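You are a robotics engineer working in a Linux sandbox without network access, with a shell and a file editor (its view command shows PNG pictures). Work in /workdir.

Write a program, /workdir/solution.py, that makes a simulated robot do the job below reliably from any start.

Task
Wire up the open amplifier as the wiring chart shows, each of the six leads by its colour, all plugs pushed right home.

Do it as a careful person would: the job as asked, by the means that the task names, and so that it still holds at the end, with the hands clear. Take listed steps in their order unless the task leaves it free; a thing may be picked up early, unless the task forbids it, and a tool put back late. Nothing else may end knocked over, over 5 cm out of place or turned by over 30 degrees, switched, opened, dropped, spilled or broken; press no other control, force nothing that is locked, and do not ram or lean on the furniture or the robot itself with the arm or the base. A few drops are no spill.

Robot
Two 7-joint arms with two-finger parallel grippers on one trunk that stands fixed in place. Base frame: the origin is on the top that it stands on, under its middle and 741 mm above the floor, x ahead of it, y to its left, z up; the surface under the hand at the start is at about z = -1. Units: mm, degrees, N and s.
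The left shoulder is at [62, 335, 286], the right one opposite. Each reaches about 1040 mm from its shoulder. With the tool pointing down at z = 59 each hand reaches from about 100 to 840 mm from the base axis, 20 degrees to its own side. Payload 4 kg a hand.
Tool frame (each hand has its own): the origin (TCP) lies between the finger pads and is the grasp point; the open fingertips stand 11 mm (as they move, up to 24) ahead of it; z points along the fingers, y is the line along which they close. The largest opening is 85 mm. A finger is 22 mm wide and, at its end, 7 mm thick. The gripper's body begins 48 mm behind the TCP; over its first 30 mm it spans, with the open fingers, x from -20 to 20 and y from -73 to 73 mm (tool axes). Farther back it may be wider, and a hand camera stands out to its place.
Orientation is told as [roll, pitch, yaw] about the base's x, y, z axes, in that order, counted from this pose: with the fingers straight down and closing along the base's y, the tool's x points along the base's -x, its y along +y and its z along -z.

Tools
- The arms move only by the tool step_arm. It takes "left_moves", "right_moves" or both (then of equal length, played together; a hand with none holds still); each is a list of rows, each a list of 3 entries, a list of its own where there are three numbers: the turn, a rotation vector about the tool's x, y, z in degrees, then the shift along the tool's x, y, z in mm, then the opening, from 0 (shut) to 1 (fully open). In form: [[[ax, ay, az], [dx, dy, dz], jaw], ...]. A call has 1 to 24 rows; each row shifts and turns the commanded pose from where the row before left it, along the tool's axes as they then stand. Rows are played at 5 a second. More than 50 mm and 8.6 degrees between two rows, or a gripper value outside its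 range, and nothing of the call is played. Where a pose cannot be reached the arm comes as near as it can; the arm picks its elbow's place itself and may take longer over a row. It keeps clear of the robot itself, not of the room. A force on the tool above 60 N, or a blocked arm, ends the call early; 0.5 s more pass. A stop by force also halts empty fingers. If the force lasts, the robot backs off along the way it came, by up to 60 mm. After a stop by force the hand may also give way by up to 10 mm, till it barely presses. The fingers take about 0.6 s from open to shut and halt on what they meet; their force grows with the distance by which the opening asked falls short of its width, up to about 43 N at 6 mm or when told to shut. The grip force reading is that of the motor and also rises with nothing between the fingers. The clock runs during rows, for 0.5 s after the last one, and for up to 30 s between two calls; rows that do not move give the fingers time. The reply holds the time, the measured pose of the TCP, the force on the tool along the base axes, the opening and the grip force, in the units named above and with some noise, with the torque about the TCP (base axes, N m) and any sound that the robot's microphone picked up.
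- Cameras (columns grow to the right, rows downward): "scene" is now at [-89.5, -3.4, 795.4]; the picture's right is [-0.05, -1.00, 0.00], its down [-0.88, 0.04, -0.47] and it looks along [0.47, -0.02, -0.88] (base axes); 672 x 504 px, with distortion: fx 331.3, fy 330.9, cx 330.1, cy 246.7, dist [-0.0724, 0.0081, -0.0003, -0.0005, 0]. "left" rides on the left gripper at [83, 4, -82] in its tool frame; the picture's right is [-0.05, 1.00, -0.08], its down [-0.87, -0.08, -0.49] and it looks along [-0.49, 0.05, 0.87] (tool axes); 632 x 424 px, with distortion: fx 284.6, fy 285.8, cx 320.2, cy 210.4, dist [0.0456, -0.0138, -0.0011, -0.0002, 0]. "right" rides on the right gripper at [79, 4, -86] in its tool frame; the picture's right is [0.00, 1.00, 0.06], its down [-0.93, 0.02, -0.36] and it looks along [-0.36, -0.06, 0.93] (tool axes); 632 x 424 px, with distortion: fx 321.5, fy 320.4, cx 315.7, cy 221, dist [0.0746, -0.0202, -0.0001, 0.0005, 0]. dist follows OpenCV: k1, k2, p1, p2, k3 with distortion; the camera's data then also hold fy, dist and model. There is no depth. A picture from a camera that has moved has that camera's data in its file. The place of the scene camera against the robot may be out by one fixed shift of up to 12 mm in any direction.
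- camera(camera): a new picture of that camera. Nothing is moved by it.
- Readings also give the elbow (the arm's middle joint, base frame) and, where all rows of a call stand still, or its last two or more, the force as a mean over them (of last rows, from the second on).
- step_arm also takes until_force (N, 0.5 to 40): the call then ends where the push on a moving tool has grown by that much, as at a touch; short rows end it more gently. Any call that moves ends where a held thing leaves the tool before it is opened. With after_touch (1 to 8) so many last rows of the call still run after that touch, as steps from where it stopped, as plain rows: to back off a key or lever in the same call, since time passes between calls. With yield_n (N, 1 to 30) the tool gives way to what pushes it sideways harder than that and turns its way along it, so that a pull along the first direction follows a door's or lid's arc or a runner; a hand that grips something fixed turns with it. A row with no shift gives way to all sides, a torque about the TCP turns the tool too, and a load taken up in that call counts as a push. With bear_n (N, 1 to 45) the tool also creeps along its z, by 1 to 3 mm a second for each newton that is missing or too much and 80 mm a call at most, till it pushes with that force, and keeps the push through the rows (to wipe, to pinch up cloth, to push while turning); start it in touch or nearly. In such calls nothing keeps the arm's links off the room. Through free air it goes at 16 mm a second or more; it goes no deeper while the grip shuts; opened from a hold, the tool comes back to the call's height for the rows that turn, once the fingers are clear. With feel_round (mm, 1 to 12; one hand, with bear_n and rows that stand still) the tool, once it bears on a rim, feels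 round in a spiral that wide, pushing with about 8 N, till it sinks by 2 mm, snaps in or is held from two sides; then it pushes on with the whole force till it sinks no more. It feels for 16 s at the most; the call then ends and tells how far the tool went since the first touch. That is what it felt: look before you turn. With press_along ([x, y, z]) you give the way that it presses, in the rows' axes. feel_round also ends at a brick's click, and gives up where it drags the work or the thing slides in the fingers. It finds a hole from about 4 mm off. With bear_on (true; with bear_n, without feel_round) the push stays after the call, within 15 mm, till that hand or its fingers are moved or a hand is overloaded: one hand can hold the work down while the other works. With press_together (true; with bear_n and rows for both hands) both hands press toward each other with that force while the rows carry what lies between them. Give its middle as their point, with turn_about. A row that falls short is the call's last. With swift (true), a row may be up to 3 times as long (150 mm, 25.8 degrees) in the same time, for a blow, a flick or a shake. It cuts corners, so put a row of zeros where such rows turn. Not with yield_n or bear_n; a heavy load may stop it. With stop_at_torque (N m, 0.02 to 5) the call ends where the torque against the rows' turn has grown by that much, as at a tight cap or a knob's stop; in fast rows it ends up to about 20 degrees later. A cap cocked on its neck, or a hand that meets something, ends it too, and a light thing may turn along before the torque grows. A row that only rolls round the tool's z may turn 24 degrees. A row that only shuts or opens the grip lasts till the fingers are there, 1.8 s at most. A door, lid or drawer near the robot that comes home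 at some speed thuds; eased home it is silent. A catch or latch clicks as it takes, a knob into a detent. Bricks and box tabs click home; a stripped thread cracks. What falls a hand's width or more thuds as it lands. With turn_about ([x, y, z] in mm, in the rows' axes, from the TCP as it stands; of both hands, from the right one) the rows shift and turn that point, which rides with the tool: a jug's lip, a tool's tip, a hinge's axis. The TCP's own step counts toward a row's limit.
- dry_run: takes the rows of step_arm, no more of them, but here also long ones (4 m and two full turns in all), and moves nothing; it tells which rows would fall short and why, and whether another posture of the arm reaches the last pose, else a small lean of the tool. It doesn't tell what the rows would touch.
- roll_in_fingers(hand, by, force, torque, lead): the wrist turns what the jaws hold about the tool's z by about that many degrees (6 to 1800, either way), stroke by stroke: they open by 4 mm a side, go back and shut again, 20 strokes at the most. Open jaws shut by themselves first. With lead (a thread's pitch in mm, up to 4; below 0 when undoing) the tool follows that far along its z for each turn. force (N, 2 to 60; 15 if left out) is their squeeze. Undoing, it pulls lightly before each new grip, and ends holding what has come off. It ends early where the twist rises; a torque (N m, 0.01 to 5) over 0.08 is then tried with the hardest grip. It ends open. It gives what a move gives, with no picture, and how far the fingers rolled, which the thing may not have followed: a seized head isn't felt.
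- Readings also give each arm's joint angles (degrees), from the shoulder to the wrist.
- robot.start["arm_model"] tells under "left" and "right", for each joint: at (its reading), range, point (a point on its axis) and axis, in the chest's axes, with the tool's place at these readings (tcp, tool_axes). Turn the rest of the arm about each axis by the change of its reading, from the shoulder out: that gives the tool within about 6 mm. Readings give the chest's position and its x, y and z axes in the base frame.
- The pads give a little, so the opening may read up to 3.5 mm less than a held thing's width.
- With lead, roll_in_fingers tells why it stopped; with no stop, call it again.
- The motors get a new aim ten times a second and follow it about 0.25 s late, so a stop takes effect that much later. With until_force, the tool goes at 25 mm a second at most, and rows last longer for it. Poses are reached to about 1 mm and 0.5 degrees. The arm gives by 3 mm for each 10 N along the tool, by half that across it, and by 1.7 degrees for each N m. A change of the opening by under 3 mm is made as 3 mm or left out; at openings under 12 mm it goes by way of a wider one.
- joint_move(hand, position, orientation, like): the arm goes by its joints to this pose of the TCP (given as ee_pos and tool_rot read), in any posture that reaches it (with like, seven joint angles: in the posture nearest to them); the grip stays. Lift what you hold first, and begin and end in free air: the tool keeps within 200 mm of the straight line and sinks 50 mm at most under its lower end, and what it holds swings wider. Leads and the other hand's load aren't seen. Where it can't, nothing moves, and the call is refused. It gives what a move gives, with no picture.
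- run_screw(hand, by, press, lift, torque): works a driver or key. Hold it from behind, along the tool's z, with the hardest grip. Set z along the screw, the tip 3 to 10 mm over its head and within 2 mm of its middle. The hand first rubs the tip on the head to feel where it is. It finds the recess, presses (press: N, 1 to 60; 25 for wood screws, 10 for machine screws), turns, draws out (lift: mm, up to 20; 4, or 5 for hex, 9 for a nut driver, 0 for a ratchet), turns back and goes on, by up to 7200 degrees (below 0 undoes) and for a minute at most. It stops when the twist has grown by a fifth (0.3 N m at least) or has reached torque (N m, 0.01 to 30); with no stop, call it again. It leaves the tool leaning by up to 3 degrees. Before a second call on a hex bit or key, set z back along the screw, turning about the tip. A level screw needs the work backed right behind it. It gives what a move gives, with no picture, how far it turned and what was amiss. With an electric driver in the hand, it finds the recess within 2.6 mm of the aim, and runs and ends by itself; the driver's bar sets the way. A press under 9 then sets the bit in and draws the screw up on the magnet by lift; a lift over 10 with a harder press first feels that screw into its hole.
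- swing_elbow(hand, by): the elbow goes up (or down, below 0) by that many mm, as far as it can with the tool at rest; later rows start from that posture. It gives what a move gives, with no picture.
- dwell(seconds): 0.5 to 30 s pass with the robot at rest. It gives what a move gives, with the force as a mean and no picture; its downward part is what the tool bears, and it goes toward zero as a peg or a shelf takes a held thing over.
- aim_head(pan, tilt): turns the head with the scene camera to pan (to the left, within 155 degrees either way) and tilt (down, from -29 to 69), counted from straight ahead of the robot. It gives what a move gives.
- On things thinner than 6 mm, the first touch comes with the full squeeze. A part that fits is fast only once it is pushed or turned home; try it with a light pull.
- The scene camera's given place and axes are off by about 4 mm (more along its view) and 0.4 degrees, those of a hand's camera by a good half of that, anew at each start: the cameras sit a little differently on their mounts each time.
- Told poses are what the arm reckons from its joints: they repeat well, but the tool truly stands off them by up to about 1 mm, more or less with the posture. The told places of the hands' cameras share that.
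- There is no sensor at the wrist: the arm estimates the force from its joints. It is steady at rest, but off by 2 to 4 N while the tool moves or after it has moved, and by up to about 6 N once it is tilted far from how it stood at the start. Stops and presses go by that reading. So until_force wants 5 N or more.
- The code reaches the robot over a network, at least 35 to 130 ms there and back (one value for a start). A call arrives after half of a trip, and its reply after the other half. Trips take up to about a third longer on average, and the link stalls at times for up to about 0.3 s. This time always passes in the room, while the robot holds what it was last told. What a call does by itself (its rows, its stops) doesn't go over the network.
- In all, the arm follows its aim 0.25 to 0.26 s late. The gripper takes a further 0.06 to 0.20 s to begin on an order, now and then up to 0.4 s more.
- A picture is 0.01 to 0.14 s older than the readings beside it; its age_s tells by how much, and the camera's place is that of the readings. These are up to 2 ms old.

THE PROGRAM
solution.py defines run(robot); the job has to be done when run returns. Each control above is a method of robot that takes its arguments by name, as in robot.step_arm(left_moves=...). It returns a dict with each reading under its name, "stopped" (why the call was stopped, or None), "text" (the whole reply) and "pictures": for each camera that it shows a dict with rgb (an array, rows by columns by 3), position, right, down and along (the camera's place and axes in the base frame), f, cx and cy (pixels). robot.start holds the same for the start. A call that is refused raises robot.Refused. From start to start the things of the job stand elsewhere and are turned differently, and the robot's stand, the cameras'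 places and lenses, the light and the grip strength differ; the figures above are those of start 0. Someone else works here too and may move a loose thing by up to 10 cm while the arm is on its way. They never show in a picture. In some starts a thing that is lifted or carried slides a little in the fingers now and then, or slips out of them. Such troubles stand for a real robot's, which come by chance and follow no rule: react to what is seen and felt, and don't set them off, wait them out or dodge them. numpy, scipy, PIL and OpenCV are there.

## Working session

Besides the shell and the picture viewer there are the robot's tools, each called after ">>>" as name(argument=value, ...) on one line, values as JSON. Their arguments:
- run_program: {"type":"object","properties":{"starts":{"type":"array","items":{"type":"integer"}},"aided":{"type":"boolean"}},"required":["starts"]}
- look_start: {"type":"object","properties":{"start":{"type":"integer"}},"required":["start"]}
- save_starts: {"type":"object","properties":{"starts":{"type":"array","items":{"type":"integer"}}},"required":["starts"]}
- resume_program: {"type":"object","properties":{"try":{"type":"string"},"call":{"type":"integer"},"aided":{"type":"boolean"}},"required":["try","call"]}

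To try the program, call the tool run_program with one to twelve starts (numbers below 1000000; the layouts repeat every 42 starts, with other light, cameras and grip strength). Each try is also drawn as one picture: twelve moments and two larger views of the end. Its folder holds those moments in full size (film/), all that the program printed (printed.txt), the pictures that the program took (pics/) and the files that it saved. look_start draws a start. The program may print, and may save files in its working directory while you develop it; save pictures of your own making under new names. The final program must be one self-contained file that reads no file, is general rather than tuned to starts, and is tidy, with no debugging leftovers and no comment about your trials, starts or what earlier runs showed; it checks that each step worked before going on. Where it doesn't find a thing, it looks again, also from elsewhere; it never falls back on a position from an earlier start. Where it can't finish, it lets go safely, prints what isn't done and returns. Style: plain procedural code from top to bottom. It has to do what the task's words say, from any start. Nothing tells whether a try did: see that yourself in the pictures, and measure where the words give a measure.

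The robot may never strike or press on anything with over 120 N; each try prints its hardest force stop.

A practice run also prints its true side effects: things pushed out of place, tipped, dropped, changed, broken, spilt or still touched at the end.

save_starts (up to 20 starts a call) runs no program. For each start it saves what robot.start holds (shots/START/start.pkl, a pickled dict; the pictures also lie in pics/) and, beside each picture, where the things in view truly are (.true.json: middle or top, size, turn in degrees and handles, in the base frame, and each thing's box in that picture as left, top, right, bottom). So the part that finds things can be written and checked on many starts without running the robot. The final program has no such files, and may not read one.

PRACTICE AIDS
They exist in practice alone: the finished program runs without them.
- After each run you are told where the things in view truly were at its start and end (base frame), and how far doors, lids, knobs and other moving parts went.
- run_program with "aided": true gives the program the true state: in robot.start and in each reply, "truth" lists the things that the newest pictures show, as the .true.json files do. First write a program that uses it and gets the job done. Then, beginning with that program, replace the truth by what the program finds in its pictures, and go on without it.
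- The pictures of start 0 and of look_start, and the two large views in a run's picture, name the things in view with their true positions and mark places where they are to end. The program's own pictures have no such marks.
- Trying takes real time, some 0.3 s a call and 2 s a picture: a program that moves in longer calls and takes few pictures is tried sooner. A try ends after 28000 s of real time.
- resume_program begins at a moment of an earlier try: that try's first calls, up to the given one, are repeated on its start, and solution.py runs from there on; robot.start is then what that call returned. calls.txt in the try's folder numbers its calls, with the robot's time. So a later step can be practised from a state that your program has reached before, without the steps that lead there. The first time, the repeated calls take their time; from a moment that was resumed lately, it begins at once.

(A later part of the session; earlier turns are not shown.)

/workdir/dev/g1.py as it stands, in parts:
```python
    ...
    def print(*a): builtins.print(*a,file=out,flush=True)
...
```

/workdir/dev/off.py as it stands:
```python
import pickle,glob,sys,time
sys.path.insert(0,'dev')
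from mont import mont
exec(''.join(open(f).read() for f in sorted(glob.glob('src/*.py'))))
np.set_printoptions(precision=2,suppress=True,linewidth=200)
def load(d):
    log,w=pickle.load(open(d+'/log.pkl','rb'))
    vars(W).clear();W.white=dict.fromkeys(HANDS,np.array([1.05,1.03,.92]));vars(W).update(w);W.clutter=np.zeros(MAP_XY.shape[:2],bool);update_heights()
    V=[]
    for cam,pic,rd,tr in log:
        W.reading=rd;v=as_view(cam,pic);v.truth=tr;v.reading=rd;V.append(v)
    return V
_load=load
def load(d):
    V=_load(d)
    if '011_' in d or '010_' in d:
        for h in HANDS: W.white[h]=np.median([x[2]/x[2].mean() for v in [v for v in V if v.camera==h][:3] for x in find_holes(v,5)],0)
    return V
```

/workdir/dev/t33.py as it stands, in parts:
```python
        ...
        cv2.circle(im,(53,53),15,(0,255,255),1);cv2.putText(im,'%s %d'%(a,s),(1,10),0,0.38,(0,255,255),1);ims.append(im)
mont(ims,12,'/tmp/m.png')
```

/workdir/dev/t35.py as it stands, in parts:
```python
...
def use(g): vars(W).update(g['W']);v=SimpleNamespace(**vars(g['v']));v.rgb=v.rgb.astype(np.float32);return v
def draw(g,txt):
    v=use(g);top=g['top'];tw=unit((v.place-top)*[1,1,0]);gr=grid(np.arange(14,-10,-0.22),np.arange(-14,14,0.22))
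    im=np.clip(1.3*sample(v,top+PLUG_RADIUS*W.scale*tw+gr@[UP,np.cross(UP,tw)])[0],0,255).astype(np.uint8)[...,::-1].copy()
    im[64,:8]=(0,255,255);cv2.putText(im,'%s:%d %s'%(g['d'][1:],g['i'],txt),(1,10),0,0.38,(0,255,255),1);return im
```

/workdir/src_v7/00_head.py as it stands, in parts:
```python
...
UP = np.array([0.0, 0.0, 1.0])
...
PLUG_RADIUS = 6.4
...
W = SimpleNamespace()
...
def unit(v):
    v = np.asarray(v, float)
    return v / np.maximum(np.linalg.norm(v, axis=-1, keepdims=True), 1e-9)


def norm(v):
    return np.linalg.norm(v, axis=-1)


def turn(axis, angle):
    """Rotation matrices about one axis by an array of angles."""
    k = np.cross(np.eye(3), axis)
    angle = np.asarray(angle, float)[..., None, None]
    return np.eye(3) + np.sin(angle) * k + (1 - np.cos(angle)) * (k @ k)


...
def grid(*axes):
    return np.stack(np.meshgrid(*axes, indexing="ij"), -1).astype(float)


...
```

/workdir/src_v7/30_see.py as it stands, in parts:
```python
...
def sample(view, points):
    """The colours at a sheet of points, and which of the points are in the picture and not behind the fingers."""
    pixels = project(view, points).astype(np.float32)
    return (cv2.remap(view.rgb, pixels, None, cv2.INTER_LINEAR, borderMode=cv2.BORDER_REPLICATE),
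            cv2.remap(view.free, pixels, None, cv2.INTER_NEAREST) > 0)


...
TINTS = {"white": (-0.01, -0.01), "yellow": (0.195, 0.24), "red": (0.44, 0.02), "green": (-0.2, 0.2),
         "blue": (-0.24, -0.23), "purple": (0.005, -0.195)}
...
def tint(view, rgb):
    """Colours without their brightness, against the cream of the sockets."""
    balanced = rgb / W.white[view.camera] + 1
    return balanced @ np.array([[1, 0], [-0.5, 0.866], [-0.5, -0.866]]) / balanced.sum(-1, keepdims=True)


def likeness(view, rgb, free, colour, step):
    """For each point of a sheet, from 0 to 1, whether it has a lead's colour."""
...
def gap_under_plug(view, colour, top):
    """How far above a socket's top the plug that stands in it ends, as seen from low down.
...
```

```bash
cd /workdir; cat src/30_see.py
```

```text
# ---------------------------------------------------------------- pictures

# The middle of what a hand's camera sees past the fingers, in the tool's axes.
SIGHT = unit([-0.21, 0.0, 1.0])


def as_view(camera, told):
    view = SimpleNamespace(camera=camera, rgb=np.asarray(told["rgb"], np.float32), place=np.array(told["position"]),
                           axes=np.array([told["right"], told["down"], told["along"]]),
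                           focal=np.array([told["f"], told.get("fy", told["f"])]),
                           centre=np.array([told["cx"], told["cy"]]), dist=told.get("dist", np.zeros(5)))
    view.free = np.ones(view.rgb.shape[:2], np.uint8)
    if camera in HANDS:
        p, R = measured_pose(camera)
        half = W.reading[camera + "_finger_gap"] / 2
        tip = FINGERTIP - 12 * (2 * half / FULL_GAP) ** 2
        pad = box_points((-12, 12), (half - 0.5, half + 10), (tip - 38, tip + 1), 99)
        knuckle = box_points((-18, 18), (half + 2, half + 26), (tip - 56, tip - 40), 99)
        link = np.vstack([knuckle, box_points((-19, 19), (14, 58 + half / 2), (-62, -56), 99)])
        for part in (pad, np.vstack([pad[pad[:, 2] < 0], knuckle]), link):
            for way in (1, -1):
                outline = project(view, p + (part * [1, way, 1]) @ R.T)
                cv2.fillConvexPoly(view.free, cv2.convexHull(np.rint(outline).astype(np.int32)), 0)
    return view


def take(camera):
    return as_view(camera, W.robot.camera(camera=camera)["pictures"][camera])


def project(view, points):
    """Pixels of base-frame points, with what is known of the error in the camera's mounting taken out."""
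    fix = W.camera_fix[view.camera]
    seen = ((points - view.place) @ view.axes.T - fix[:3]) @ Rotation.from_rotvec(fix[3:]).as_matrix()
    x, y = np.moveaxis(np.clip(seen[..., :2] / np.maximum(seen[..., 2:], 1e-3), -1.6, 1.6), -1, 0)
    k1, k2, p1, p2, k3 = view.dist
    r2 = x * x + y * y
    radial = 1 + r2 * (k1 + r2 * (k2 + r2 * k3))
    return view.centre + view.focal * np.stack([x * radial + 2 * p1 * x * y + p2 * (r2 + 2 * x * x),
                                                y * radial + p1 * (r2 + 2 * y * y) + 2 * p2 * x * y], -1)


def sample(view, points):
    """The colours at a sheet of points, and which of the points are in the picture and not behind the fingers."""
    pixels = project(view, points).astype(np.float32)
    return (cv2.remap(view.rgb, pixels, None, cv2.INTER_LINEAR, borderMode=cv2.BORDER_REPLICATE),
            cv2.remap(view.free, pixels, None, cv2.INTER_NEAREST) > 0)


def in_sight(eye, points):
    """Whether nothing that is known to stand on the bench lies between low points and an eye."""
    ray = eye - points
    clear = np.ones(ray.shape[:-1], bool)
    for rise in (0, 12, 24, 32, 52, 100, 170, 260):
        on_ray = points + ray * np.minimum(rise / ray[..., 2:], 1)
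        clear &= W.heights[0][cells(on_ray)] < on_ray[..., 2] - W.bench + (-4 if rise else 1)
    return clear


def go_and_look(hand, target, distance, sight=-UP, yaw=None):
    """A picture of a point, taken as nearly as may be along the given line of sight and with the given yaw."""
    g = grid(np.radians(np.arange(0, 360, 20)), (-0.5, -0.25, 0, 0.25, 0.5), (-0.5, -0.25, 0, 0.25, 0.5), (1, 1.25))
    g = g.reshape(-1, 4)
    level = turn(UP, g[:, 0]) @ TOOL_DOWN
    along = unit(unit(sight) + at_height(g[:, 1:3], 0.0))
    spin = np.cross(level @ SIGHT, along)
    R = Rotation.from_rotvec(unit(spin) * np.arcsin(norm(spin))[:, None]).as_matrix() @ level
    eye = target - distance * g[:, 3:] * along
    p = eye - R @ W.camera_mount[hand]
    q, cost = postures(hand, p, R)
    tips, body, loops = hand_clearance(hand, p, R, FULL_GAP)
    cost += np.where((np.minimum(tips, body) > 35) & (loops > 10) & in_sight(eye, target), 0, np.inf)
    cost += 4 * norm(g[:, 1:3]) + 4 * g[:, 3] + np.abs(q - joints(hand)).max(-1) / 90
    if yaw is not None:
        cost -= 3 * np.cos(g[:, 0] - yaw)
    for i in np.argsort(cost)[:8]:
        if np.isfinite(cost[i]) and go_to(hand, p[i], R[i]):
            if W.gap[hand] < FULL_GAP:
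                set_gap(hand, FULL_GAP)
            return take(hand)
    return None


# ---------------------------------------------------------------- the amplifier and its chart

def features(rgb):
    """Two colour differences and the local contrast: what stays the same under any light."""
    log = np.log(rgb.astype(np.float32) + 12)
    light = 0.6 * log.mean(-1)
    return np.dstack([log[..., 0] - log[..., 1], log[..., 2] - log[..., 1], light - cv2.blur(light, (15, 15))])


def drawing(xy, as_chart):
    """How the amplifier, or its drawing on the chart, looks at nominal places."""
    rgb = np.full(xy.shape[:-1] + (3,), 240 if as_chart else 120, np.float32)
    if as_chart:
        rgb[in_box(xy, CASE_PARTS[0][0])] = 205
    for box, colour in BOARDS:
        rgb[in_box(xy, box)] = 0.45 * np.array(colour) + 125 if as_chart else colour
    if not as_chart:
        rgb[np.abs(xy[..., None, :] - SOCKETS).max(-1).min(-1) < 9] = (190, 190, 175)
    return features(cv2.GaussianBlur(rgb, (0, 0), 1.5))


def spot_amp(view):
    """Finds the amplifier roughly by the pattern of its boards."""
    xy = grid(np.arange(-40, 760, 3), np.arange(-600, 900, 3))
    seen = features(sample(view, at_height(xy, W.bench + 32))[0])
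    patch = grid(np.arange(-180, 181, 3), np.arange(-180, 181, 3))
    finds = []
    for yaw in np.radians(np.arange(-45, 46, 3)):
        local = patch @ turn(UP, yaw)[:2, :2]
        mask = in_box(local, CASE_PARTS[0][0], -7).astype(np.float32)
        match = np.nan_to_num(cv2.matchTemplate(seen, drawing(local, False), cv2.TM_CCOEFF_NORMED, mask=mask),
                              posinf=0, neginf=0)
        finds.append((match.max(), yaw, xy[np.unravel_index(match.argmax(), match.shape)] + 180))
    score, yaw, middle = max(finds, key=lambda find: find[0])
    if score > 0.55:
        W.amp_yaw, W.amp_middle = yaw, middle
    return score > 0.55


def find_holes(view, search, sockets=None):
    """The empty sockets that the picture shows near where they are expected: numbers, pixels and colours."""
    step = 0.4
    span = step * np.arange(-round((search + 7.2) / step), round((search + 7.2) / step) + 1)
    radius = norm(grid(np.arange(-18, 19), np.arange(-18, 19))) * step
    holes = []
    for socket in set(range(len(SOCKETS))) - set(W.seated) if sockets is None else sockets:
        rgb, free = sample(view, from_amp(SOCKETS[socket] + grid(span, span), SOCKET_HEIGHT))
        pattern = np.clip(radius - (2.3 if socket in JACK_SOCKETS else 3.25), -0.6, 0.6).astype(np.float32)
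        match = cv2.matchTemplate(rgb.min(-1), pattern, cv2.TM_CCOEFF_NORMED)
        i, j = np.unravel_index(match.argmax(), match.shape)
        if match[i, j] < 0.8 or min(i, j) == 0 or max(i, j) == len(match) - 1 or not free[i:i + 37, j:j + 37].all():
            continue
        fine = [(a - c) / (2 * (a + c - 2 * b)) for a, b, c in (match[i - 1:i + 2, j], match[i, j - 1:j + 2])]
        place = SOCKETS[socket] + span[[i + 18, j + 18]] + step * np.array(fine)
        holes.append((socket, project(view, from_amp(place, SOCKET_HEIGHT)),
                      np.median(rgb[i:i + 37, j:j + 37][radius > 5], 0)))
    return holes


def hole_misses(view, holes, offset):
    return project(view, socket_top([hole[0] for hole in holes]) + offset) - [hole[1] for hole in holes]


def fit_amp(sightings, calibrate):
    """Fits the amplifier's place to the holes seen in pictures.

    With calibrate, also its size, the bench's height and the errors in the mounting of the hands' cameras.
    """
    before = np.r_[W.amp_middle, 150 * W.amp_yaw, W.bench]
    spread = np.array([2.0, 2.0, 3.5, 0.004, 0.004, 0.004])

    def misses(x):
        W.amp_middle, W.amp_yaw = x[:2], x[2] / 150
        if calibrate:
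            W.bench, W.scale = x[3], 1 + 0.06 * x[4]
            W.camera_fix.update(zip(HANDS, x[5:17].reshape(2, 6) * spread))
        return np.vstack([hole_misses(*seen, 0.5 * offset) for seen, offset in zip(sightings, x[17:].reshape(-1, 3))])

    fit = least_squares(lambda x: np.r_[misses(x).ravel() / 0.15, (x[:4] - before) / 20, x[4:]],
                        np.r_[before, np.zeros(13 + 3 * len(sightings))], loss="soft_l1", f_scale=2.0)
    return np.median(norm(misses(fit.x)))


def chart_points(xy, chart):
    slope = np.sin(chart.lean) * heading(chart.yaw) + np.cos(chart.lean) * UP
    return at_height(chart.foot, W.bench) + chart.scale * ((xy[..., :1] - CHART_SHEET[0]) * slope
                                                           + xy[..., 1:] * heading(chart.yaw + np.pi / 2))


def spot_chart(view):
    """Finds how the chart stands behind the amplifier."""
    xy = grid(np.arange(-99, 106, 3), np.arange(-168, 169, 3))

    def plain(image):
        return unit((image - image.mean((0, 1))).ravel())

    def chart_of(x):
        return SimpleNamespace(foot=x[:2], yaw=x[2] / 200, scale=x[3] / 150, lean=x[4] / 200)

    def misses(x, blur):
        rgb = sample(view, chart_points(xy, chart_of(x)))[0]
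        return np.r_[plain(features(cv2.GaussianBlur(rgb, (0, 0), blur))) - wanted, (x[3:] - (183, 105)) / 400]

    wanted = plain(drawing(xy, True))
    guesses = grid(W.amp_middle[0] + np.arange(90, 290, 20), W.amp_middle[1] + np.arange(-120, 121, 24),
                   [0], [183], [105]).reshape(-1, 5)
    fits = []
    for x in sorted(guesses, key=lambda x: norm(misses(x, 4)))[:3]:
        for blur in (3, 1.5):
            x = least_squares(lambda y: misses(y - 1000, blur), x + 1000, diff_step=1e-3, max_nfev=25).x - 1000
        fits.append((1 - norm(misses(x, 1.5)) ** 2 / 2, chart_of(x)))
    return max(fits, key=lambda fit: fit[0])


def read_chart(view, chart):
    """The two sockets of each colour, by the dots on the chart; None if any of them is in doubt."""
    rgb, free = sample(view, chart_points(SOCKETS[:, None] + grid((-2, 0, 2), (-2, 0, 2)).reshape(-1, 2), chart))
    unlike = norm(tint(view, np.median(rgb, 1))[:, None] - np.repeat(list(TINTS.values()), 2, 0))
    sockets, slots = linear_sum_assignment(unlike)
    if not free.all() or (unlike[sockets, slots] > unlike.min(1) + 0.03).any():
        return None
    return {colour: tuple(sockets[slots // 2 == k].tolist()) for k, colour in enumerate(TINTS)}


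# ---------------------------------------------------------------- the leads

TINTS = {"white": (-0.01, -0.01), "yellow": (0.195, 0.24), "red": (0.44, 0.02), "green": (-0.2, 0.2),
         "blue": (-0.24, -0.23), "purple": (0.005, -0.195)}
BENCH_TINT = np.array([-0.045, 0.012])
# What a cell of the ground map holds; the leads' colours count up from 1.
UNSEEN, FOREIGN, BARE = -2, -1, 0


def ground_code(colour):
    return 1 + list(TINTS).index(colour)


def tint(view, rgb):
    """Colours without their brightness, against the cream of the sockets."""
    balanced = rgb / W.white[view.camera] + 1
    return balanced @ np.array([[1, 0], [-0.5, 0.866], [-0.5, -0.866]]) / balanced.sum(-1, keepdims=True)


def likeness(view, rgb, free, colour, step):
    """For each point of a sheet, from 0 to 1, whether it has a lead's colour."""
    if colour == "white":
        light = (rgb / W.white[view.camera]).min(-1)
        filled = np.where(free, light, np.median(light[free]) if free.any() else 0)
        around = cv2.medianBlur(np.clip(filled, 1, 255).astype(np.uint8), 2 * int(30 / step) + 1)
        strength = (light / around - 1) / 0.7
        astray = norm(tint(view, rgb) - TINTS[colour]) / 0.055
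    else:
        seen, wanted = tint(view, rgb) - BENCH_TINT, TINTS[colour] - BENCH_TINT
        strength = seen @ wanted / (wanted @ wanted)
        astray = norm(seen - strength[..., None] * wanted) / (0.035 + 0.12 * norm(seen))
    return (np.clip((strength - 0.25) / 0.4, 0, 1) * np.clip((1.4 - astray) / 0.4, 0, 1) * free).astype(np.float32)


def paler_than_bench(view, rgb, free, points):
    """From 0 to 1, whether points lack the green of the bench behind them, as a white plug does even in the shade."""
    ray = points - view.place
    free = free & (W.heights[1][cells(view.place + ray * (W.bench - view.place[2]) / ray[..., 2:])] == 0)
    tints, light = tint(view, cv2.GaussianBlur(rgb, (0, 0), 1)), rgb.mean(-1)
    green = free & (norm(tints - BENCH_TINT) < np.minimum(norm(tints - TINTS["white"]), 0.04))
    if green.sum() < 500:
        return np.zeros(free.shape)
    bench = np.median(tints[green], 0)
    wanted = TINTS["white"] - bench
    pale = np.clip(((tints - bench) @ wanted / (wanted @ wanted) - 0.4) / 0.4, 0, 1)
    return pale * (free & (norm(tints - TINTS["white"]) < 0.05) & (light > 0.5 * np.median(light[green])))


def plug_points(face, axis, places):
    """Points given as (along the axis from the face, to the left) on plugs that lie flat."""
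    return face[..., None, :] + W.scale * (places[:, :1] * axis[..., None, :]
                                           + places[:, 1:] * np.cross(UP, axis)[..., None, :])


def find_plugs(colour, share, corner):
    """The plugs in a top view with one point to the millimetre: a body with a sleeve and a cord at one end."""
    thick = cv2.filter2D(share, -1, disc(4) / disc(4).sum())
    near_cord = cv2.dilate(share, disc(3))
    parts = ((share, (-22, -17, -12, -7, -3), (-4.5, 0, 4.5), 1.0), (share, (-27, -29, -31), (-1.5, 1.5), 0.5),
             (near_cord, (-36, -40, -44), (0,), 0.3), (share, (-22, -17, -12, -7, -3), (-9, 9), -0.7),
             (share, (3, 5), (-5.5, 5.5), -0.4), (share, (-29, -32), (-6.5, 6.5), -0.3), (share, (5, 16), (0,), -0.2))
    middles = 2 * np.argwhere(thick[::2, ::2] > 0.75)
    if not 0 < len(middles) < 4000:
        return []
    axis = heading(np.radians(np.arange(0, 360, 7.5)))
    face = at_height(middles, 0.0)[:, None] + PLUG_BODY / 2 * W.scale * axis
    means = []
    for image, along, across, _ in parts:
        points = plug_points(face, axis, grid(along, across).reshape(-1, 2))
        means.append(ndimage.map_coordinates(image, [points[..., 0], points[..., 1]], order=1).mean(-1))
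    score = sum(mean * part[3] for mean, part in zip(means, parts)) * (means[0] > 0.7) * (means[1] > 0.4)
    plugs = []
    while score.max() > 1.15:
        i, j = np.unravel_index(score.argmax(), score.shape)
        plugs.append(SimpleNamespace(colour=colour, face=corner + face[i, j], axis=axis[j], score=score[i, j]))
        score[segment_distance(middles, face[i, j, :2], (face[i, j] - 30 * axis[j])[:2]) < 9] = 0
    return plugs


def opened(mask, radius):
    """What is left of a mask where a disc of so many cells' radius fits into it."""
    return cv2.morphologyEx(mask.astype(np.uint8), cv2.MORPH_OPEN, disc(radius)) > 0


def survey(view):
    """Enters what a picture shows of the bench in the maps and in the list of loose plugs."""
    low, high = cells(view.place - 340), cells(view.place + 340)
    window = np.s_[low[0]:high[0], low[1]:high[1]]
    level = W.bench + PLUG_RADIUS * W.scale
    coarse = at_height(MAP_XY[window], level)
    seen = sample(view, coarse)[1] & (unit(view.place - coarse)[..., 2] > 0.64) & (off_case(coarse) < 330)
    seen &= in_sight(view.place, coarse) | W.clutter[window]
    if not seen.any():
        return
    fine = coarse[0, 0] + at_height(grid(*(np.arange(2 * size) for size in seen.shape)), 0.0)
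    rgb, free = sample(view, fine)
    free &= np.kron(ndimage.binary_dilation(seen, iterations=2), np.ones((2, 2), bool))
    tints = tint(view, cv2.blur(rgb, (5, 5))[::2, ::2])
    bench = np.median(np.vstack([tints[seen & (norm(tints - BENCH_TINT) < 0.035)], BENCH_TINT]), 0)
    off_bench = cv2.medianBlur(norm(tints - bench).astype(np.float32), 5)
    unknown = ((W.heights[0][window] == 0) | W.clutter[window]) & free[::2, ::2]
    wide = opened(ndimage.binary_fill_holes(opened(off_bench > 0.03, 2) & unknown), 8)
    things, _ = ndimage.label(wide)
    mere_loop = np.bincount(things.ravel(), off_bench.ravel() < 0.02) > 0.25 * np.bincount(things.ravel())
    wide = cv2.dilate((wide & ~mere_loop[things]).astype(np.uint8), disc(3)) > 0
    ground = np.where(off_bench < 0.03, BARE, FOREIGN)
    plugs = []
    for colour in TINTS:
        share = likeness(view, rgb, free, colour, 1.0)
        pieces, _ = ndimage.label(share > 0.3, np.ones((3, 3)))
        ground[((np.bincount(pieces.ravel()) > 40)[pieces] & (pieces > 0))[::2, ::2] & ~wide] = ground_code(colour)
        for plug in find_plugs(colour, share, coarse[0, 0]):
            distance = norm(coarse - plug.face + 12 * plug.axis)
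            alone = not wide[distance < 8].any() and (off_bench[distance < 35] < 0.03).mean() > 0.3
            if (alone or plug.score > 1.68) and (colour != "white" or seen[distance < 7].all()):
                plug.view = view
                plugs.append(plug)
    W.ground[window][seen] = ground[seen]
    whole = np.zeros_like(W.clutter)
    whole[window] = ndimage.binary_erosion(seen, iterations=3)
    kept = [old for old in W.plugs if not whole[cells([old.face, old.face - 35 * old.axis])].all()
            and all(norm(old.face - new.face) > 9 for new in plugs)]
    W.plugs = kept + plugs
    gaudy = ndimage.binary_fill_holes(opened(wide & (off_bench > 0.13), 2))
    for plug in W.plugs:
        gaudy &= norm(coarse - middle_of(plug)) > 32
    W.clutter[window][seen] = (gaudy & (off_case(coarse) > 60))[seen]


def middle_of(plug):
    return plug.face - PLUG_BODY / 2 * W.scale * plug.axis


def sight_plug(view, plug, search):
    """Fits a plug's outline to a picture.  Gives the eye, the ray to the plug's middle and the normal of the plane
    in which its axis is seen, or None if the picture shows no such plug there."""
    ray = unit(middle_of(plug) - view.place)
    left = unit(np.cross(plug.axis, ray))
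    slant = abs(ray @ plug.axis) / norm(np.cross(ray, plug.axis))
    places = grid(np.arange(-40, 36, 0.5), np.arange(-32, 32, 0.5))
    points = middle_of(plug) + W.scale * places @ [plug.axis, left]
    rgb, free = sample(view, points)
    used = free & in_box(places, (-20, 16, -9, 9), search)
    if slant > 1.5 or used.sum() < 1500:
        return None
    share = likeness(view, rgb, free, plug.colour, 0.5)
    if plug.colour == "white":
        share = np.maximum(share, paler_than_bench(view, rgb, free, points))
    share, places = share[used], places[used]

    def outline(x, every=1):
        along, across = ((places[::every] - x[:2]) @ turn(UP, x[2] / 20)[:2, :2]).T
        bulge = slant * np.sqrt(np.maximum(PLUG_RADIUS ** 2 - across ** 2, 0))
        body = np.maximum(np.abs(across) - PLUG_RADIUS, np.abs(along) - PLUG_BODY / 2 - bulge)
        tail = np.abs(across) - np.interp(-along - PLUG_BODY / 2, (0, PLUG_SLEEVE, 9, 12, 14), (4, 2.8, 1.5, 1.5, -2))
        return 1 / (1 + np.exp(np.minimum(body, np.maximum(tail, along)) / 0.45))

    guesses = grid(range(-6, 7, 3), np.linspace(-search, search, 7), np.linspace(-search, search, 5)).reshape(-1, 3)
    guess = min(guesses, key=lambda x: norm(outline(x, 3) - share[::3]) ** 2 + 0.3 * x @ x)
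    x = least_squares(lambda x: outline(x) - share, guess + 0.1, loss="soft_l1", f_scale=0.3).x
    if outline(x).sum() < 1330 or outline(x) @ share < 0.6 * outline(x).sum():
        return None
    ray = unit(middle_of(plug) + W.scale * x[:2] @ [plug.axis, left] - view.place)
    return view.place, ray, unit(np.cross(heading(x[2] / 20)[:2] @ [plug.axis, left], ray))


def refine_plug(views, plug, search=5):
    """A plug as some pictures show it, or None.  Its tilt and height are kept where the pictures don't tell them."""
    sights = [sight for sight in (sight_plug(view, plug, search) for view in views) if sight]
    if not sights:
        return None
    eyes, rays, normals = map(np.array, zip(*sights))
    before = np.r_[middle_of(plug), np.arctan2(plug.axis[1], plug.axis[0]), np.arcsin(plug.axis[2])]

    def axis_of(x):
        return np.cos(x[4]) * heading(x[3]) + np.sin(x[4]) * UP

    x = least_squares(lambda x: np.r_[np.cross(rays, x[:3] - eyes).ravel(), 50 * normals @ axis_of(x),
                                      (x - before) * (0, 0, 0.08, 0, 3)], before).x
    return SimpleNamespace(colour=plug.colour, face=x[:3] + PLUG_BODY / 2 * W.scale * axis_of(x), axis=axis_of(x),
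                           score=plug.score, view=plug.view, parallax=norm(normals[:, None] - normals).max())


def resting_height(tilt):
    """How high the middle of a plug is while its front edge is on the bench."""
    return W.bench + W.scale * (PLUG_BODY / 2 * np.abs(np.sin(tilt)) + PLUG_RADIUS * np.cos(tilt))


def measure_plug(hand, plug, views):
    """Looks at a plug from its sides, since its cord may hold it aslant.  Adds new pictures to the given ones."""
    left = unit(np.cross(UP, plug.axis))
    left *= np.sign(left @ (views[0].place - plug.face)) or 1
    found = None
    for sight in (None, 0.8 * left - UP, -0.8 * left - UP):
        if sight is not None:
            views += filter(None, [go_and_look(hand, middle_of(plug), 210, sight)])
        found = refine_plug(views, plug, 11)
        found = found and refine_plug(views, found)
        if found and found.parallax > 0.45:
            break
    if not found or found.parallax < 0.25:
        return found and refine_plug(views[:1], plug)
    middle, tilt = middle_of(found), np.arcsin(found.axis[2])
    if -0.05 < tilt < 0.1:
        found.axis, tilt = unit(found.axis * [1, 1, 0]), 0.0
    if middle[2] < resting_height(tilt) + 8 or not tilt:
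        middle[2] = resting_height(tilt)
    found.face = middle + PLUG_BODY / 2 * W.scale * found.axis
    return found


def gap_under_plug(view, colour, top):
    """How far above a socket's top the plug that stands in it ends, as seen from low down.
    Below that its pin shows, which is greyer than a coloured plug and darker than a white one."""
    toward = unit((view.place - top) * [1, 1, 0])
    heights = np.arange(7.6, -0.7, -0.2)
    front = top + PLUG_RADIUS * W.scale * turn(UP, np.linspace(-0.25, 0.25, 7)) @ toward + heights[:, None, None] * UP
    rgb = sample(view, front)[0].mean(1) + 10
    hue = norm(tint(view, rgb))
    own = np.log(rgb.mean(1)) + 10 * np.maximum(hue - 0.05, 0) if colour == "white" else 3 * np.minimum(hue, 0.15)
    falls = np.minimum(own[:-6], np.median(own[:6])) - own[6:]
    return heights[3 + falls.argmax()] if falls.max() > 0.12 else 0.0


def plug_shows(view, socket):
    """Whether a socket is seen covered by the colour of its plug, with no dark hole in its middle."""
    places = grid(np.arange(-4.5, 4.6, 0.75), np.arange(-4.5, 4.6, 0.75))
    rgb, free = sample(view, from_amp(SOCKETS[socket] + places, SOCKET_HEIGHT))
    codes = 1 + norm(tint(view, rgb)[..., None, :] - 0.8 * np.array(list(TINTS.values()))).argmin(-1)
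    light = rgb.mean(-1)
    return (free.all() and (codes[norm(places) < 4.7] == ground_code(W.seated[socket])).mean() > 0.7
            and light[norm(places) < 2.5].min() > 0.62 * np.median(light))
```

```bash
cd /workdir; cat dev/t34.py dev/t35.py dev/mk.sh dev/dbg.py dev/flow.sh dev/brief.py; ls runs | tail -30; ls /tmp/gaps.pkl; df -h /workdir | tail -1
```

```text
exec(open('dev/off.py').read())
import re
out=[]
for d in sorted(glob.glob('runs/02[1-9]_*')+glob.glob('runs/03[0-9]_*')):
    if not glob.glob(d+'/log.pkl'): continue
    txt=open(d+'/log.txt').read()
    if 'GAP' not in txt: continue
    V=load(d)
    for i,top,c in getattr(W,'gaps',[]):
        m=re.search(r'GAP #%d .*?PUSH (\d+) (\w+) \w+ probes (\d+) shoulder (\d)'%i,txt,re.S)
        v=V[i];v.rgb=v.rgb.astype(np.uint8);v.truth=None
        out.append(dict(d=d[5:8]+d[14:],i=i,top=top,c=c,s=int(m[1]),ok=m[2],pr=int(m[3]),sh=int(m[4]),v=v,W={k:getattr(W,k) for k in('scale','white','camera_fix','amp_yaw','amp_middle','bench')}))
pickle.dump(out,open('/tmp/gaps.pkl','wb'));print(len(out))
exec(open('dev/off.py').read())
G=pickle.load(open('/tmp/gaps.pkl','rb'))
def use(g): vars(W).update(g['W']);v=SimpleNamespace(**vars(g['v']));v.rgb=v.rgb.astype(np.float32);return v
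def draw(g,txt):
    v=use(g);top=g['top'];tw=unit((v.place-top)*[1,1,0]);gr=grid(np.arange(14,-10,-0.22),np.arange(-14,14,0.22))
    im=np.clip(1.3*sample(v,top+PLUG_RADIUS*W.scale*tw+gr@[UP,np.cross(UP,tw)])[0],0,255).astype(np.uint8)[...,::-1].copy()
    im[64,:8]=(0,255,255);cv2.putText(im,'%s:%d %s'%(g['d'][1:],g['i'],txt),(1,10),0,0.38,(0,255,255),1);return im
cd /workdir; cat src/*.py dev/dbg.py > solution.py; python -m py_compile solution.py && date


# ---- debug wrappers
import pickle,time,traceback,json
_jo=open('joints.txt','w')
_out=open('log.txt','w');_t0=time.time();_log=[];_truth={}
np.set_printoptions(precision=1,suppress=True,linewidth=220)
def say(*a): print('%5.0f %4.0f'%(W.reading['time'],time.time()-_t0),*[round(float(x),2) if isinstance(x,(float,np.floating)) else x for x in a],file=_out,flush=True)
def wrap(name,after):
    f=globals()[name]
    def g(*a,**k):
        r=f(*a,**k);after(r,*a,**k);return r
    globals()[name]=g
class Counted:
    def __init__(s,r): s.r=r;s.n=0
    def __getattr__(s,k):
        f=getattr(s.r,k)
        if k in('start','Refused'): return f
        def g(**kw):
            s.n+=1
            try: r=f(**kw)
            except s.r.Refused as e: say('  REFUSED',k,e);raise
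            if k=='dry_run' and 'fall short' in r['text']: say('  dry',r['text'][:170])
            elif k!='dry_run' and k!='camera' and (r['stopped'] and 'until_force' not in kw or 'out of reach' in r['text']): say('  STOP',k,r['stopped'] or 'out of reach')
            if k=='step_arm' and kw.get('until_force')==SNAG_FORCE and r['stopped']: say('   felt',[r[h+'_contact_force'] for h in HANDS if h+'_moves' in kw])
            for so in list(getattr(W,'seated',[]))[:1]:
                a=[np.array(t['centre']) for t in r.get('truth') or [] if t['name']==W.seated[so]+' plug' and t.get('tilt',90)<15]
                if a and min(norm(x-_truth.get('amp',x)) for x in a)<40 or len(a)==2 or _truth.get('so')!=so and a:
                    if _truth.get('so')!=so: _truth.update(so=so,amp=min(a,key=lambda x:norm(x-socket_top(so))))
                    a=min(a,key=lambda x:norm(x-_truth['amp']))
                    if norm(a-_truth['amp'])>3.2: say('  AMP MOVED',a-_truth['amp'],k,[f.name for f in traceback.extract_stack()[-9:-2] if f.name not in('g','<genexpr>')],'call',s.n);_truth['amp']=a
            if 'left_joint angles' in r and k not in('camera','dry_run'): print(json.dumps([s.n,k,r['time'],[r[h+'_joint angles'] for h in HANDS],[r[h+'_contact_force'] for h in HANDS],[r[h+'_finger_gap'] for h in HANDS],r['stopped'],[f.name for f in traceback.extract_stack()[-9:-2] if f.name not in('g','<genexpr>')],kw if k=='joint_move' or len(kw.get('left_moves') or kw.get('right_moves') or [])>3 else None]),file=_jo,flush=True)
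            if r.get('heard'): say('  heard',r['heard'])
            return r
        return g
def take(camera):
    r=W.robot.camera(camera=camera);pic=r['pictures'][camera]
    _log.append((camera,pic,{k:v for k,v in W.reading.items() if k not in('pictures','truth')},r.get('truth')))
    _truth['now']=r.get('truth') or [];_truth['n']=W.robot.n
    return as_view(camera,pic)
def tr(colour): return [(t['centre'],t.get('tilt')) for t in _truth.get('now',[]) if t['name']==colour+' plug']
def hd(a): return int(np.degrees(np.arctan2(a[1],a[0])))
def pl(p): return '%s h%d t%d s%.2f'%(middle_of(p).round(),hd(p.axis),-np.degrees(np.arcsin(p.axis[2])),p.score)
def now(c): return [(t['centre'],t.get('tilt')) for t in W.reading.get('truth',[]) if t['name']==c+' plug']
def near(p): return min(now(_truth['c']),key=lambda t:norm(t[0]-p),default=None)
wrap('study_bench',lambda r:say('study',r,W.amp_middle,np.degrees(W.amp_yaw),W.bench,'%.3f'%W.scale,[W.camera_fix[h][:3] for h in HANDS],{c:sum(p.colour==c for p in W.plugs) for c in TINTS}))
_ns=next_step
def next_step(c):
    _truth.update(c=c);r=_ns(c)
    say('find',c,r and r.kind,'#%d'%(len(_log)-1),[pl(p) for p in loose_plugs(c)],tr(c));return r
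wrap('best_drag',lambda r,c,o:say('  DRAG',r and (r.hand,r.point,r.pull,r.cost)))
wrap('drag_lead',lambda r,c,d:say('  dragged',now(c),'call',W.robot.n))
wrap('gap_under_plug',lambda r,v,c,t:(say('    GAP #%d'%(len(_log)-1),r,near(t),near(t) and near(t)[0][2]-t[2]),_gaps.append((len(_log)-1,t,_truth['c']))))
_gaps=[]
wrap('feel_along',lambda r,h,ps:r<len(ps) and say('  SNAG',[f.name for f in traceback.extract_stack()[-4:-2]],r,len(ps),force_on(h),measured_pose(h)[0],W.reading['stopped'],'call',W.robot.n))
wrap('best_pick',lambda r,c,o:say('  pick',r and (r.hand,pl(r.plug),'lean %d gap %d cost %.1f onward %.1f sock %d'%(r.lean,r.gap,r.cost,r.onward[0].cost,r.onward[0].socket))))
wrap('wiring_order',lambda r:say('order',r))
wrap('close_on',lambda r,h,p,R:holds(h) or say('    closed',W.gap[h],W.reading[h+'_finger_gap'],measured_pose(h)[0]-p))
wrap('best_pull',lambda r,c,s:say('  PULL',r and (r.hand,r.socket,r.lean,r.cost)))
wrap('best_move',lambda r,c,o,s:say('  move',r and (r.hand,pl(r.plug),'back %d lean %d flip %d cost %.1f'%(r.back,r.lean,r.flip,r.cost),r.onward[0][0])))
wrap('refine_plug',lambda r,v,p,s=5:s==6 and say('    refine #%d'%(len(_log)-1),r and ((r.face-p.face)[:2],hd(r.axis)-hd(p.axis))))
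def _tu(r,pick):
    h=pick.hand;p,R=measured_pose(h);_truth['tip']=tip_height(p,R);_truth['lean']=pick.lean
    say('  take_up',r if r is not None else 'FAILED','back',pick.back,'gap',W.reading[h+'_finger_gap'],W.reading[h+'_grasp_force'],'tip z',tip_height(p,R),near(p),'call',W.robot.n)
wrap('take_up',_tu)
wrap('travel',lambda r,h,q,*a:r or say('  travel failed',h,joints(h),q))
wrap('go_to',lambda r,h,p,R:r or say('  go_to failed',h,p))
wrap('stand_aside',lambda r,h,*a:say('  STAND ASIDE',measured_pose(h)[0]))
wrap('take_standing',lambda r,h,*a:say('  take_standing',r,W.reading[h+'_finger_gap']))
wrap('pull_out',lambda r,h,s:say('  pull_out',r,W.reading[h+'_finger_gap']))
wrap('go_and_look',lambda r,h,t,*a:r or say('  no view',h,t))
wrap('plan_delivery',lambda o,h,f,os:say('  route',o and 'sock %d side %d way %s %s %.1f rank %d/%d'%(o.socket,hd(o.side),o.landing is not None and (hd(o.landing),int(norm(o.landing))),o.q.round(),o.cost,[x is o for x in os].index(True),len(os))))
wrap('sight_socket',lambda r,ss,s:say('    sight #%d'%(len(_log)-1),r-socket_top(s),[x[0] for x in ss[-1][1]]) or _truth.update(top=r))
_ia=inspect_amp
def inspect_amp():
    a=dict(W.seated);m=W.amp_middle;_ia()
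    if a!=W.seated or m is not W.amp_middle: say('INSPECT #%d'%(len(_log)-1),set(a)-set(W.seated),W.amp_middle-m)
_ph=push_home
def rel(e,R): return np.array([e@unit(-R[:,2]*[1,1,0]),e@R[:,1],e[2]])
def push_home(hand,c,face,o):
    socket,R=o.socket,o.R
    _truth['face']=face;_truth['first']=None;_truth['k']=0;_truth['sh']=0;r=_ph(hand,c,face,o);_truth.pop('face');t=near(socket_top(socket));f=_truth['first']
    say('  PUSH',socket,r,hand,'probes',_truth['k'],'shoulder',_truth['sh'],'lean',o.lean,'tip',_truth.get('tip'),'err',f and t and (rel(np.array(f[0])-t[0],R),f[1],t[1]),'call',W.robot.n);return r
def where(h):
    p,R=measured_pose(h);return rel(p+R@_truth['face']-_truth['top'],R),W.reading[h+'_contact_force'][2],near(p)
def _cd(r,h,p,R,rises):
    if 'face' in _truth and rises[-1]<0:
        _truth['k']+=1;say('    probe',*where(h))
        if _truth['first'] is None: _truth['first']=near(p)
wrap('come_down',_cd)
def _sh(r,h,by,*a,**k): _truth['peak']=max(_truth.get('peak',0),W.reading[h+'_contact_force'][2])
wrap('shift',_sh)
wrap('touch_down',lambda r,h,m:(say('    touch',m,*where(h)),_truth.update(peak=0,sh=_truth['sh']+(m==14))))
_wi=press;_truth['tr']=[]
def press(h,most,*a):
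    r=_wi(h,most,*a);say('    bear',most,r,*where(h),'|',' '.join(_truth['tr']));_truth['tr']=[];return r
def _bo(r,h,spot,f):
    w=where(h);_truth['tr'].append('%.1f,%.1f,%d,%s%s'%(w[0][0],w[0][2],r,w[2] and w[2][1],'!'*('snap' in W.sounds)))
wrap('bear_on',_bo)
def _ps(r,h,t,o,s,m): say('    finish',s,r,'|',' '.join(_truth['tr']));_truth['tr']=[];_truth['sh']=int(not s)
wrap('press_shoulder',_ps)
_run=run
def run(robot):
    try: _run(Counted(robot));say('END',W.seated)
    except Exception: traceback.print_exc(file=_out);_out.flush();raise
    finally: W.gaps=_gaps;pickle.dump((_log,{k:v for k,v in vars(W).items() if k not in('robot','heights','loops','reading','clutter','plugs')}),open('log.pkl','wb'))
wrap('plug_is_gone',lambda r,s:say('  GONE?',s,r,'#%d'%(len(_log)-1)))
grep -v "refine\|sight\|touch\|probe\b\|bear\|heard snap\|take_standing True\|pull_out True\|heard pop$\|  pick \|  move None" runs/$1/log.txt | awk -v a=$2 -v b=$3 '$1>=a && $1<=b' | cut -c1-6,12- | sed -e 's/np.float64//g; s/\.0\b//g; s/  */ /g; s/array//g; s/ err .*call/ call/; s/ back [0-9.]* gap.* tip z/ tip/; s/\. / /g; s/\.\]/]/g;s/, /,/g' | cut -c1-${4:-150}
import sys,re
for d in sys.argv[1:]:
    o=[];c=None
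    for l in open(d+'/log.txt'):
        t=l.split()[0] if l.strip() else ''
        if m:=re.search(r'find (\w+) (\w+)',l):
            if m[1]!=c: c=m[1];o.append('|'+c[0].upper()+t)
            if m[2]!='pick': o.append(m[2])
        elif 'take_up FAILED' in l: o.append('tx')
        elif m:=re.search(r'PUSH (\d+) (\w+) \w+ probes (\d+) shoulder (\d)',l): o.append(m[1]+('s' if m[4]=='1' else '')+('p'+m[3] if m[3]!='1' else '')+('' if m[2]=='True' else 'X'))
        elif 'route None' in l: o.append('noroute')
        elif 'SNAG' in l: o.append('SNAG:'+re.findall(r"'(\w+)'",l)[-1][:4])
        elif 'held thing left' in l: o.append('slip')
        elif 'thud' in l: o.append('thud')
        elif m:=re.search(r'INSPECT #\d+ (\{.*\}|set\(\)) \[ *([-\d.]+) +([-\d.]+)',l):
            if m[1]!='set()' or abs(float(m[2]))+abs(float(m[3]))>6: o.append('INSP%s%d,%d'%(m[1].replace('set()',''),float(m[2]),float(m[3])))
        elif 'travel failed' in l and o[-1]!='TF': o.append('TF')
        elif 'END' in l: o.append('END'+t)
    print(d.split('start')[1]+':',*o)
029_start22
029_start23
029_start24
029_start25
029_start26
029_start27
029_start28
029_start29
029_start30
029_start31
030_start43
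030_start46
030_start50
030_start53
031_start23
031_start26
031_start27
031_start32
031_start33
031_start34
031_start35
032_start32
032_start33
032_start36
032_start37
032_start38
032_start39
032_start40
032_start41
032_start75
/tmp/gaps.pkl
/dev/vda        252G   15G   67G  19% /
```

```bash
cd /workdir; cat > dev/t36.py <<'E'
exec(open('dev/t35.py').read())
def gap2(view, colour, top):
    toward = unit((view.place - top) * [1, 1, 0])
    heights = np.arange(7.6, -0.7, -0.2)
    front = top + PLUG_RADIUS * W.scale * turn(UP, np.linspace(-0.25, 0.25, 7)) @ toward + heights[:, None, None] * UP
    rgb = sample(view, front)[0].mean(1) + 10
    tints = tint(view, rgb)
    if colour=="white": own = np.log(rgb.mean(1)) + 10 * np.maximum(norm(tints) - 0.05, 0)
    else: own = 3 * np.minimum(tints @ unit(TINTS[colour]), 0.15)
    falls = np.minimum(own[:-6], np.median(own[:6])) - own[6:]
    return heights[3 + falls.argmax()] if falls.max() > 0.12 else 0.0, own
res=[]
for g in G:
    v=use(g);a=gap_under_plug(v,g['c'],g['top']);b,own=gap2(v,g['c'],g['top']);res.append((a,b,g))
sel=[r for r in res if max(r[0],r[1])>0.9]
sel.sort(key=lambda r:r[1])
print(len(sel),len(res))
ims=[]
for a,b,g in sel:
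    im=draw(g,'');cv2.putText(im,'%.1f %.1f s%d sh%d'%(a,b,g['s'],g['sh']),(1,104),0,0.38,(0,0,255),1);ims.append(im)
while len(ims)%10: ims.append(0*ims[0])
cv2.imwrite('/tmp/m.png',np.vstack([np.hstack(ims[i:i+10]) for i in range(0,len(ims),10)]))
E
python dev/t36.py
```

```text
23 601
```

View /tmp/m.png

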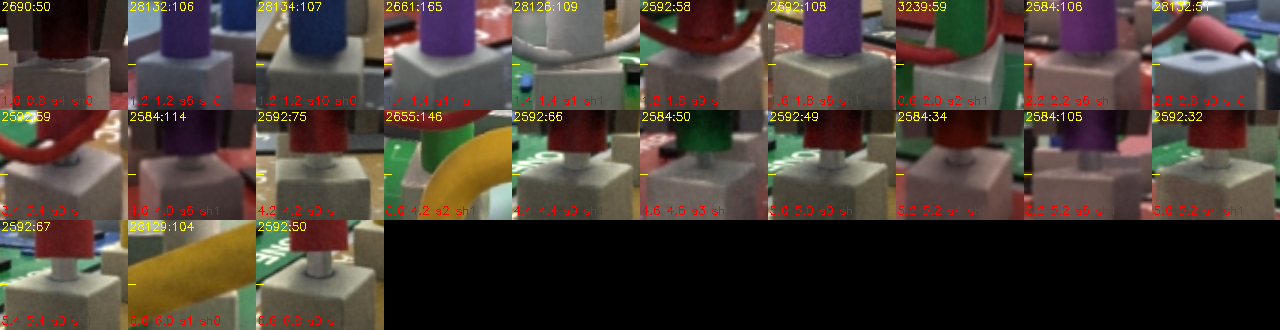

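```bash
cd /workdir; cat > dev/t37.py <<'E'
exec(open('dev/t35.py').read())
def beside(view, colour, top):
    toward = unit((view.place - top) * [1, 1, 0])
    places = grid(np.arange(0, 5.1, 0.5), (-8.6, 8.6))
    rgb, free = sample(view, top + W.scale*(PLUG_RADIUS * toward + places @ [UP, np.cross(UP, toward)]))
    if colour=='white': return np.zeros(2)
    return likeness(view, rgb, free, colour, 1).sum(0)
res=[]
for g in G:
    v=use(g);res.append((beside(v,g['c'],g['top']),g))
sel=[r for r in res if r[0].max()>2]
sel.sort(key=lambda r:-r[0].min()-0.1*r[0].max())
print(len(sel),len(res))
ims=[]
for a,g in sel[:40]:
    im=draw(g,'');cv2.putText(im,'%.1f %.1f s%d sh%d'%(*a,g['s'],g['sh']),(1,104),0,0.38,(0,0,255),1);ims.append(im)
while len(ims)%10: ims.append(0*ims[0])
cv2.imwrite('/tmp/m.png',np.vstack([np.hstack(ims[i:i+10]) for i in range(0,len(ims),10)]))
E
python dev/t37.py; grep -h "GAP #106" runs/028_start132/log.txt; grep -h "GAP #107" runs/028_start134/log.txt;  grep -h "GAP #165" runs/026_start61/log.txt; grep -h GAP runs/028_start134/log.txt | head -12
```

```text
36 601
 1514 2773     GAP #106 1.2 None None
 1473 2682     GAP #107 1.2 ([348.0, 355.0, 58.0], 4) 14.1
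 2268 2824     GAP #165 1.6 None None
  236  759     GAP #21 0.0 ([286.0, 389.0, 57.0], 2) 12.47
  343  933     GAP #30 -0.0 ([286.0, 389.0, 57.0], 1) 12.06
  420 1040     GAP #37 -0.0 ([345.0, 416.0, 57.0], 0) 12.53
  549 1241     GAP #44 0.2 ([248.0, 447.0, 54.0], 2) 9.29
  691 1449     GAP #55 0.4 ([239.0, 387.0, 54.0], 2) 10.23
  802 1610     GAP #62 -0.0 ([341.0, 469.0, 57.0], 2) 12.29
  917 1838     GAP #70 -0.0 ([341.0, 470.0, 57.0], 1) 12.12
 1026 2014     GAP #77 0.0 ([342.0, 469.0, 57.0], 0) 12.13
 1140 2224     GAP #85 0.0 ([338.0, 535.0, 57.0], 3) 13.18
 1215 2344     GAP #92 -0.0 ([342.0, 469.0, 57.0], 1) 12.12
 1367 2537     GAP #100 -0.0 ([254.0, 343.0, 57.0], 2) 12.06
 1473 2682     GAP #107 1.2 ([348.0, 355.0, 58.0], 4) 14.1
```

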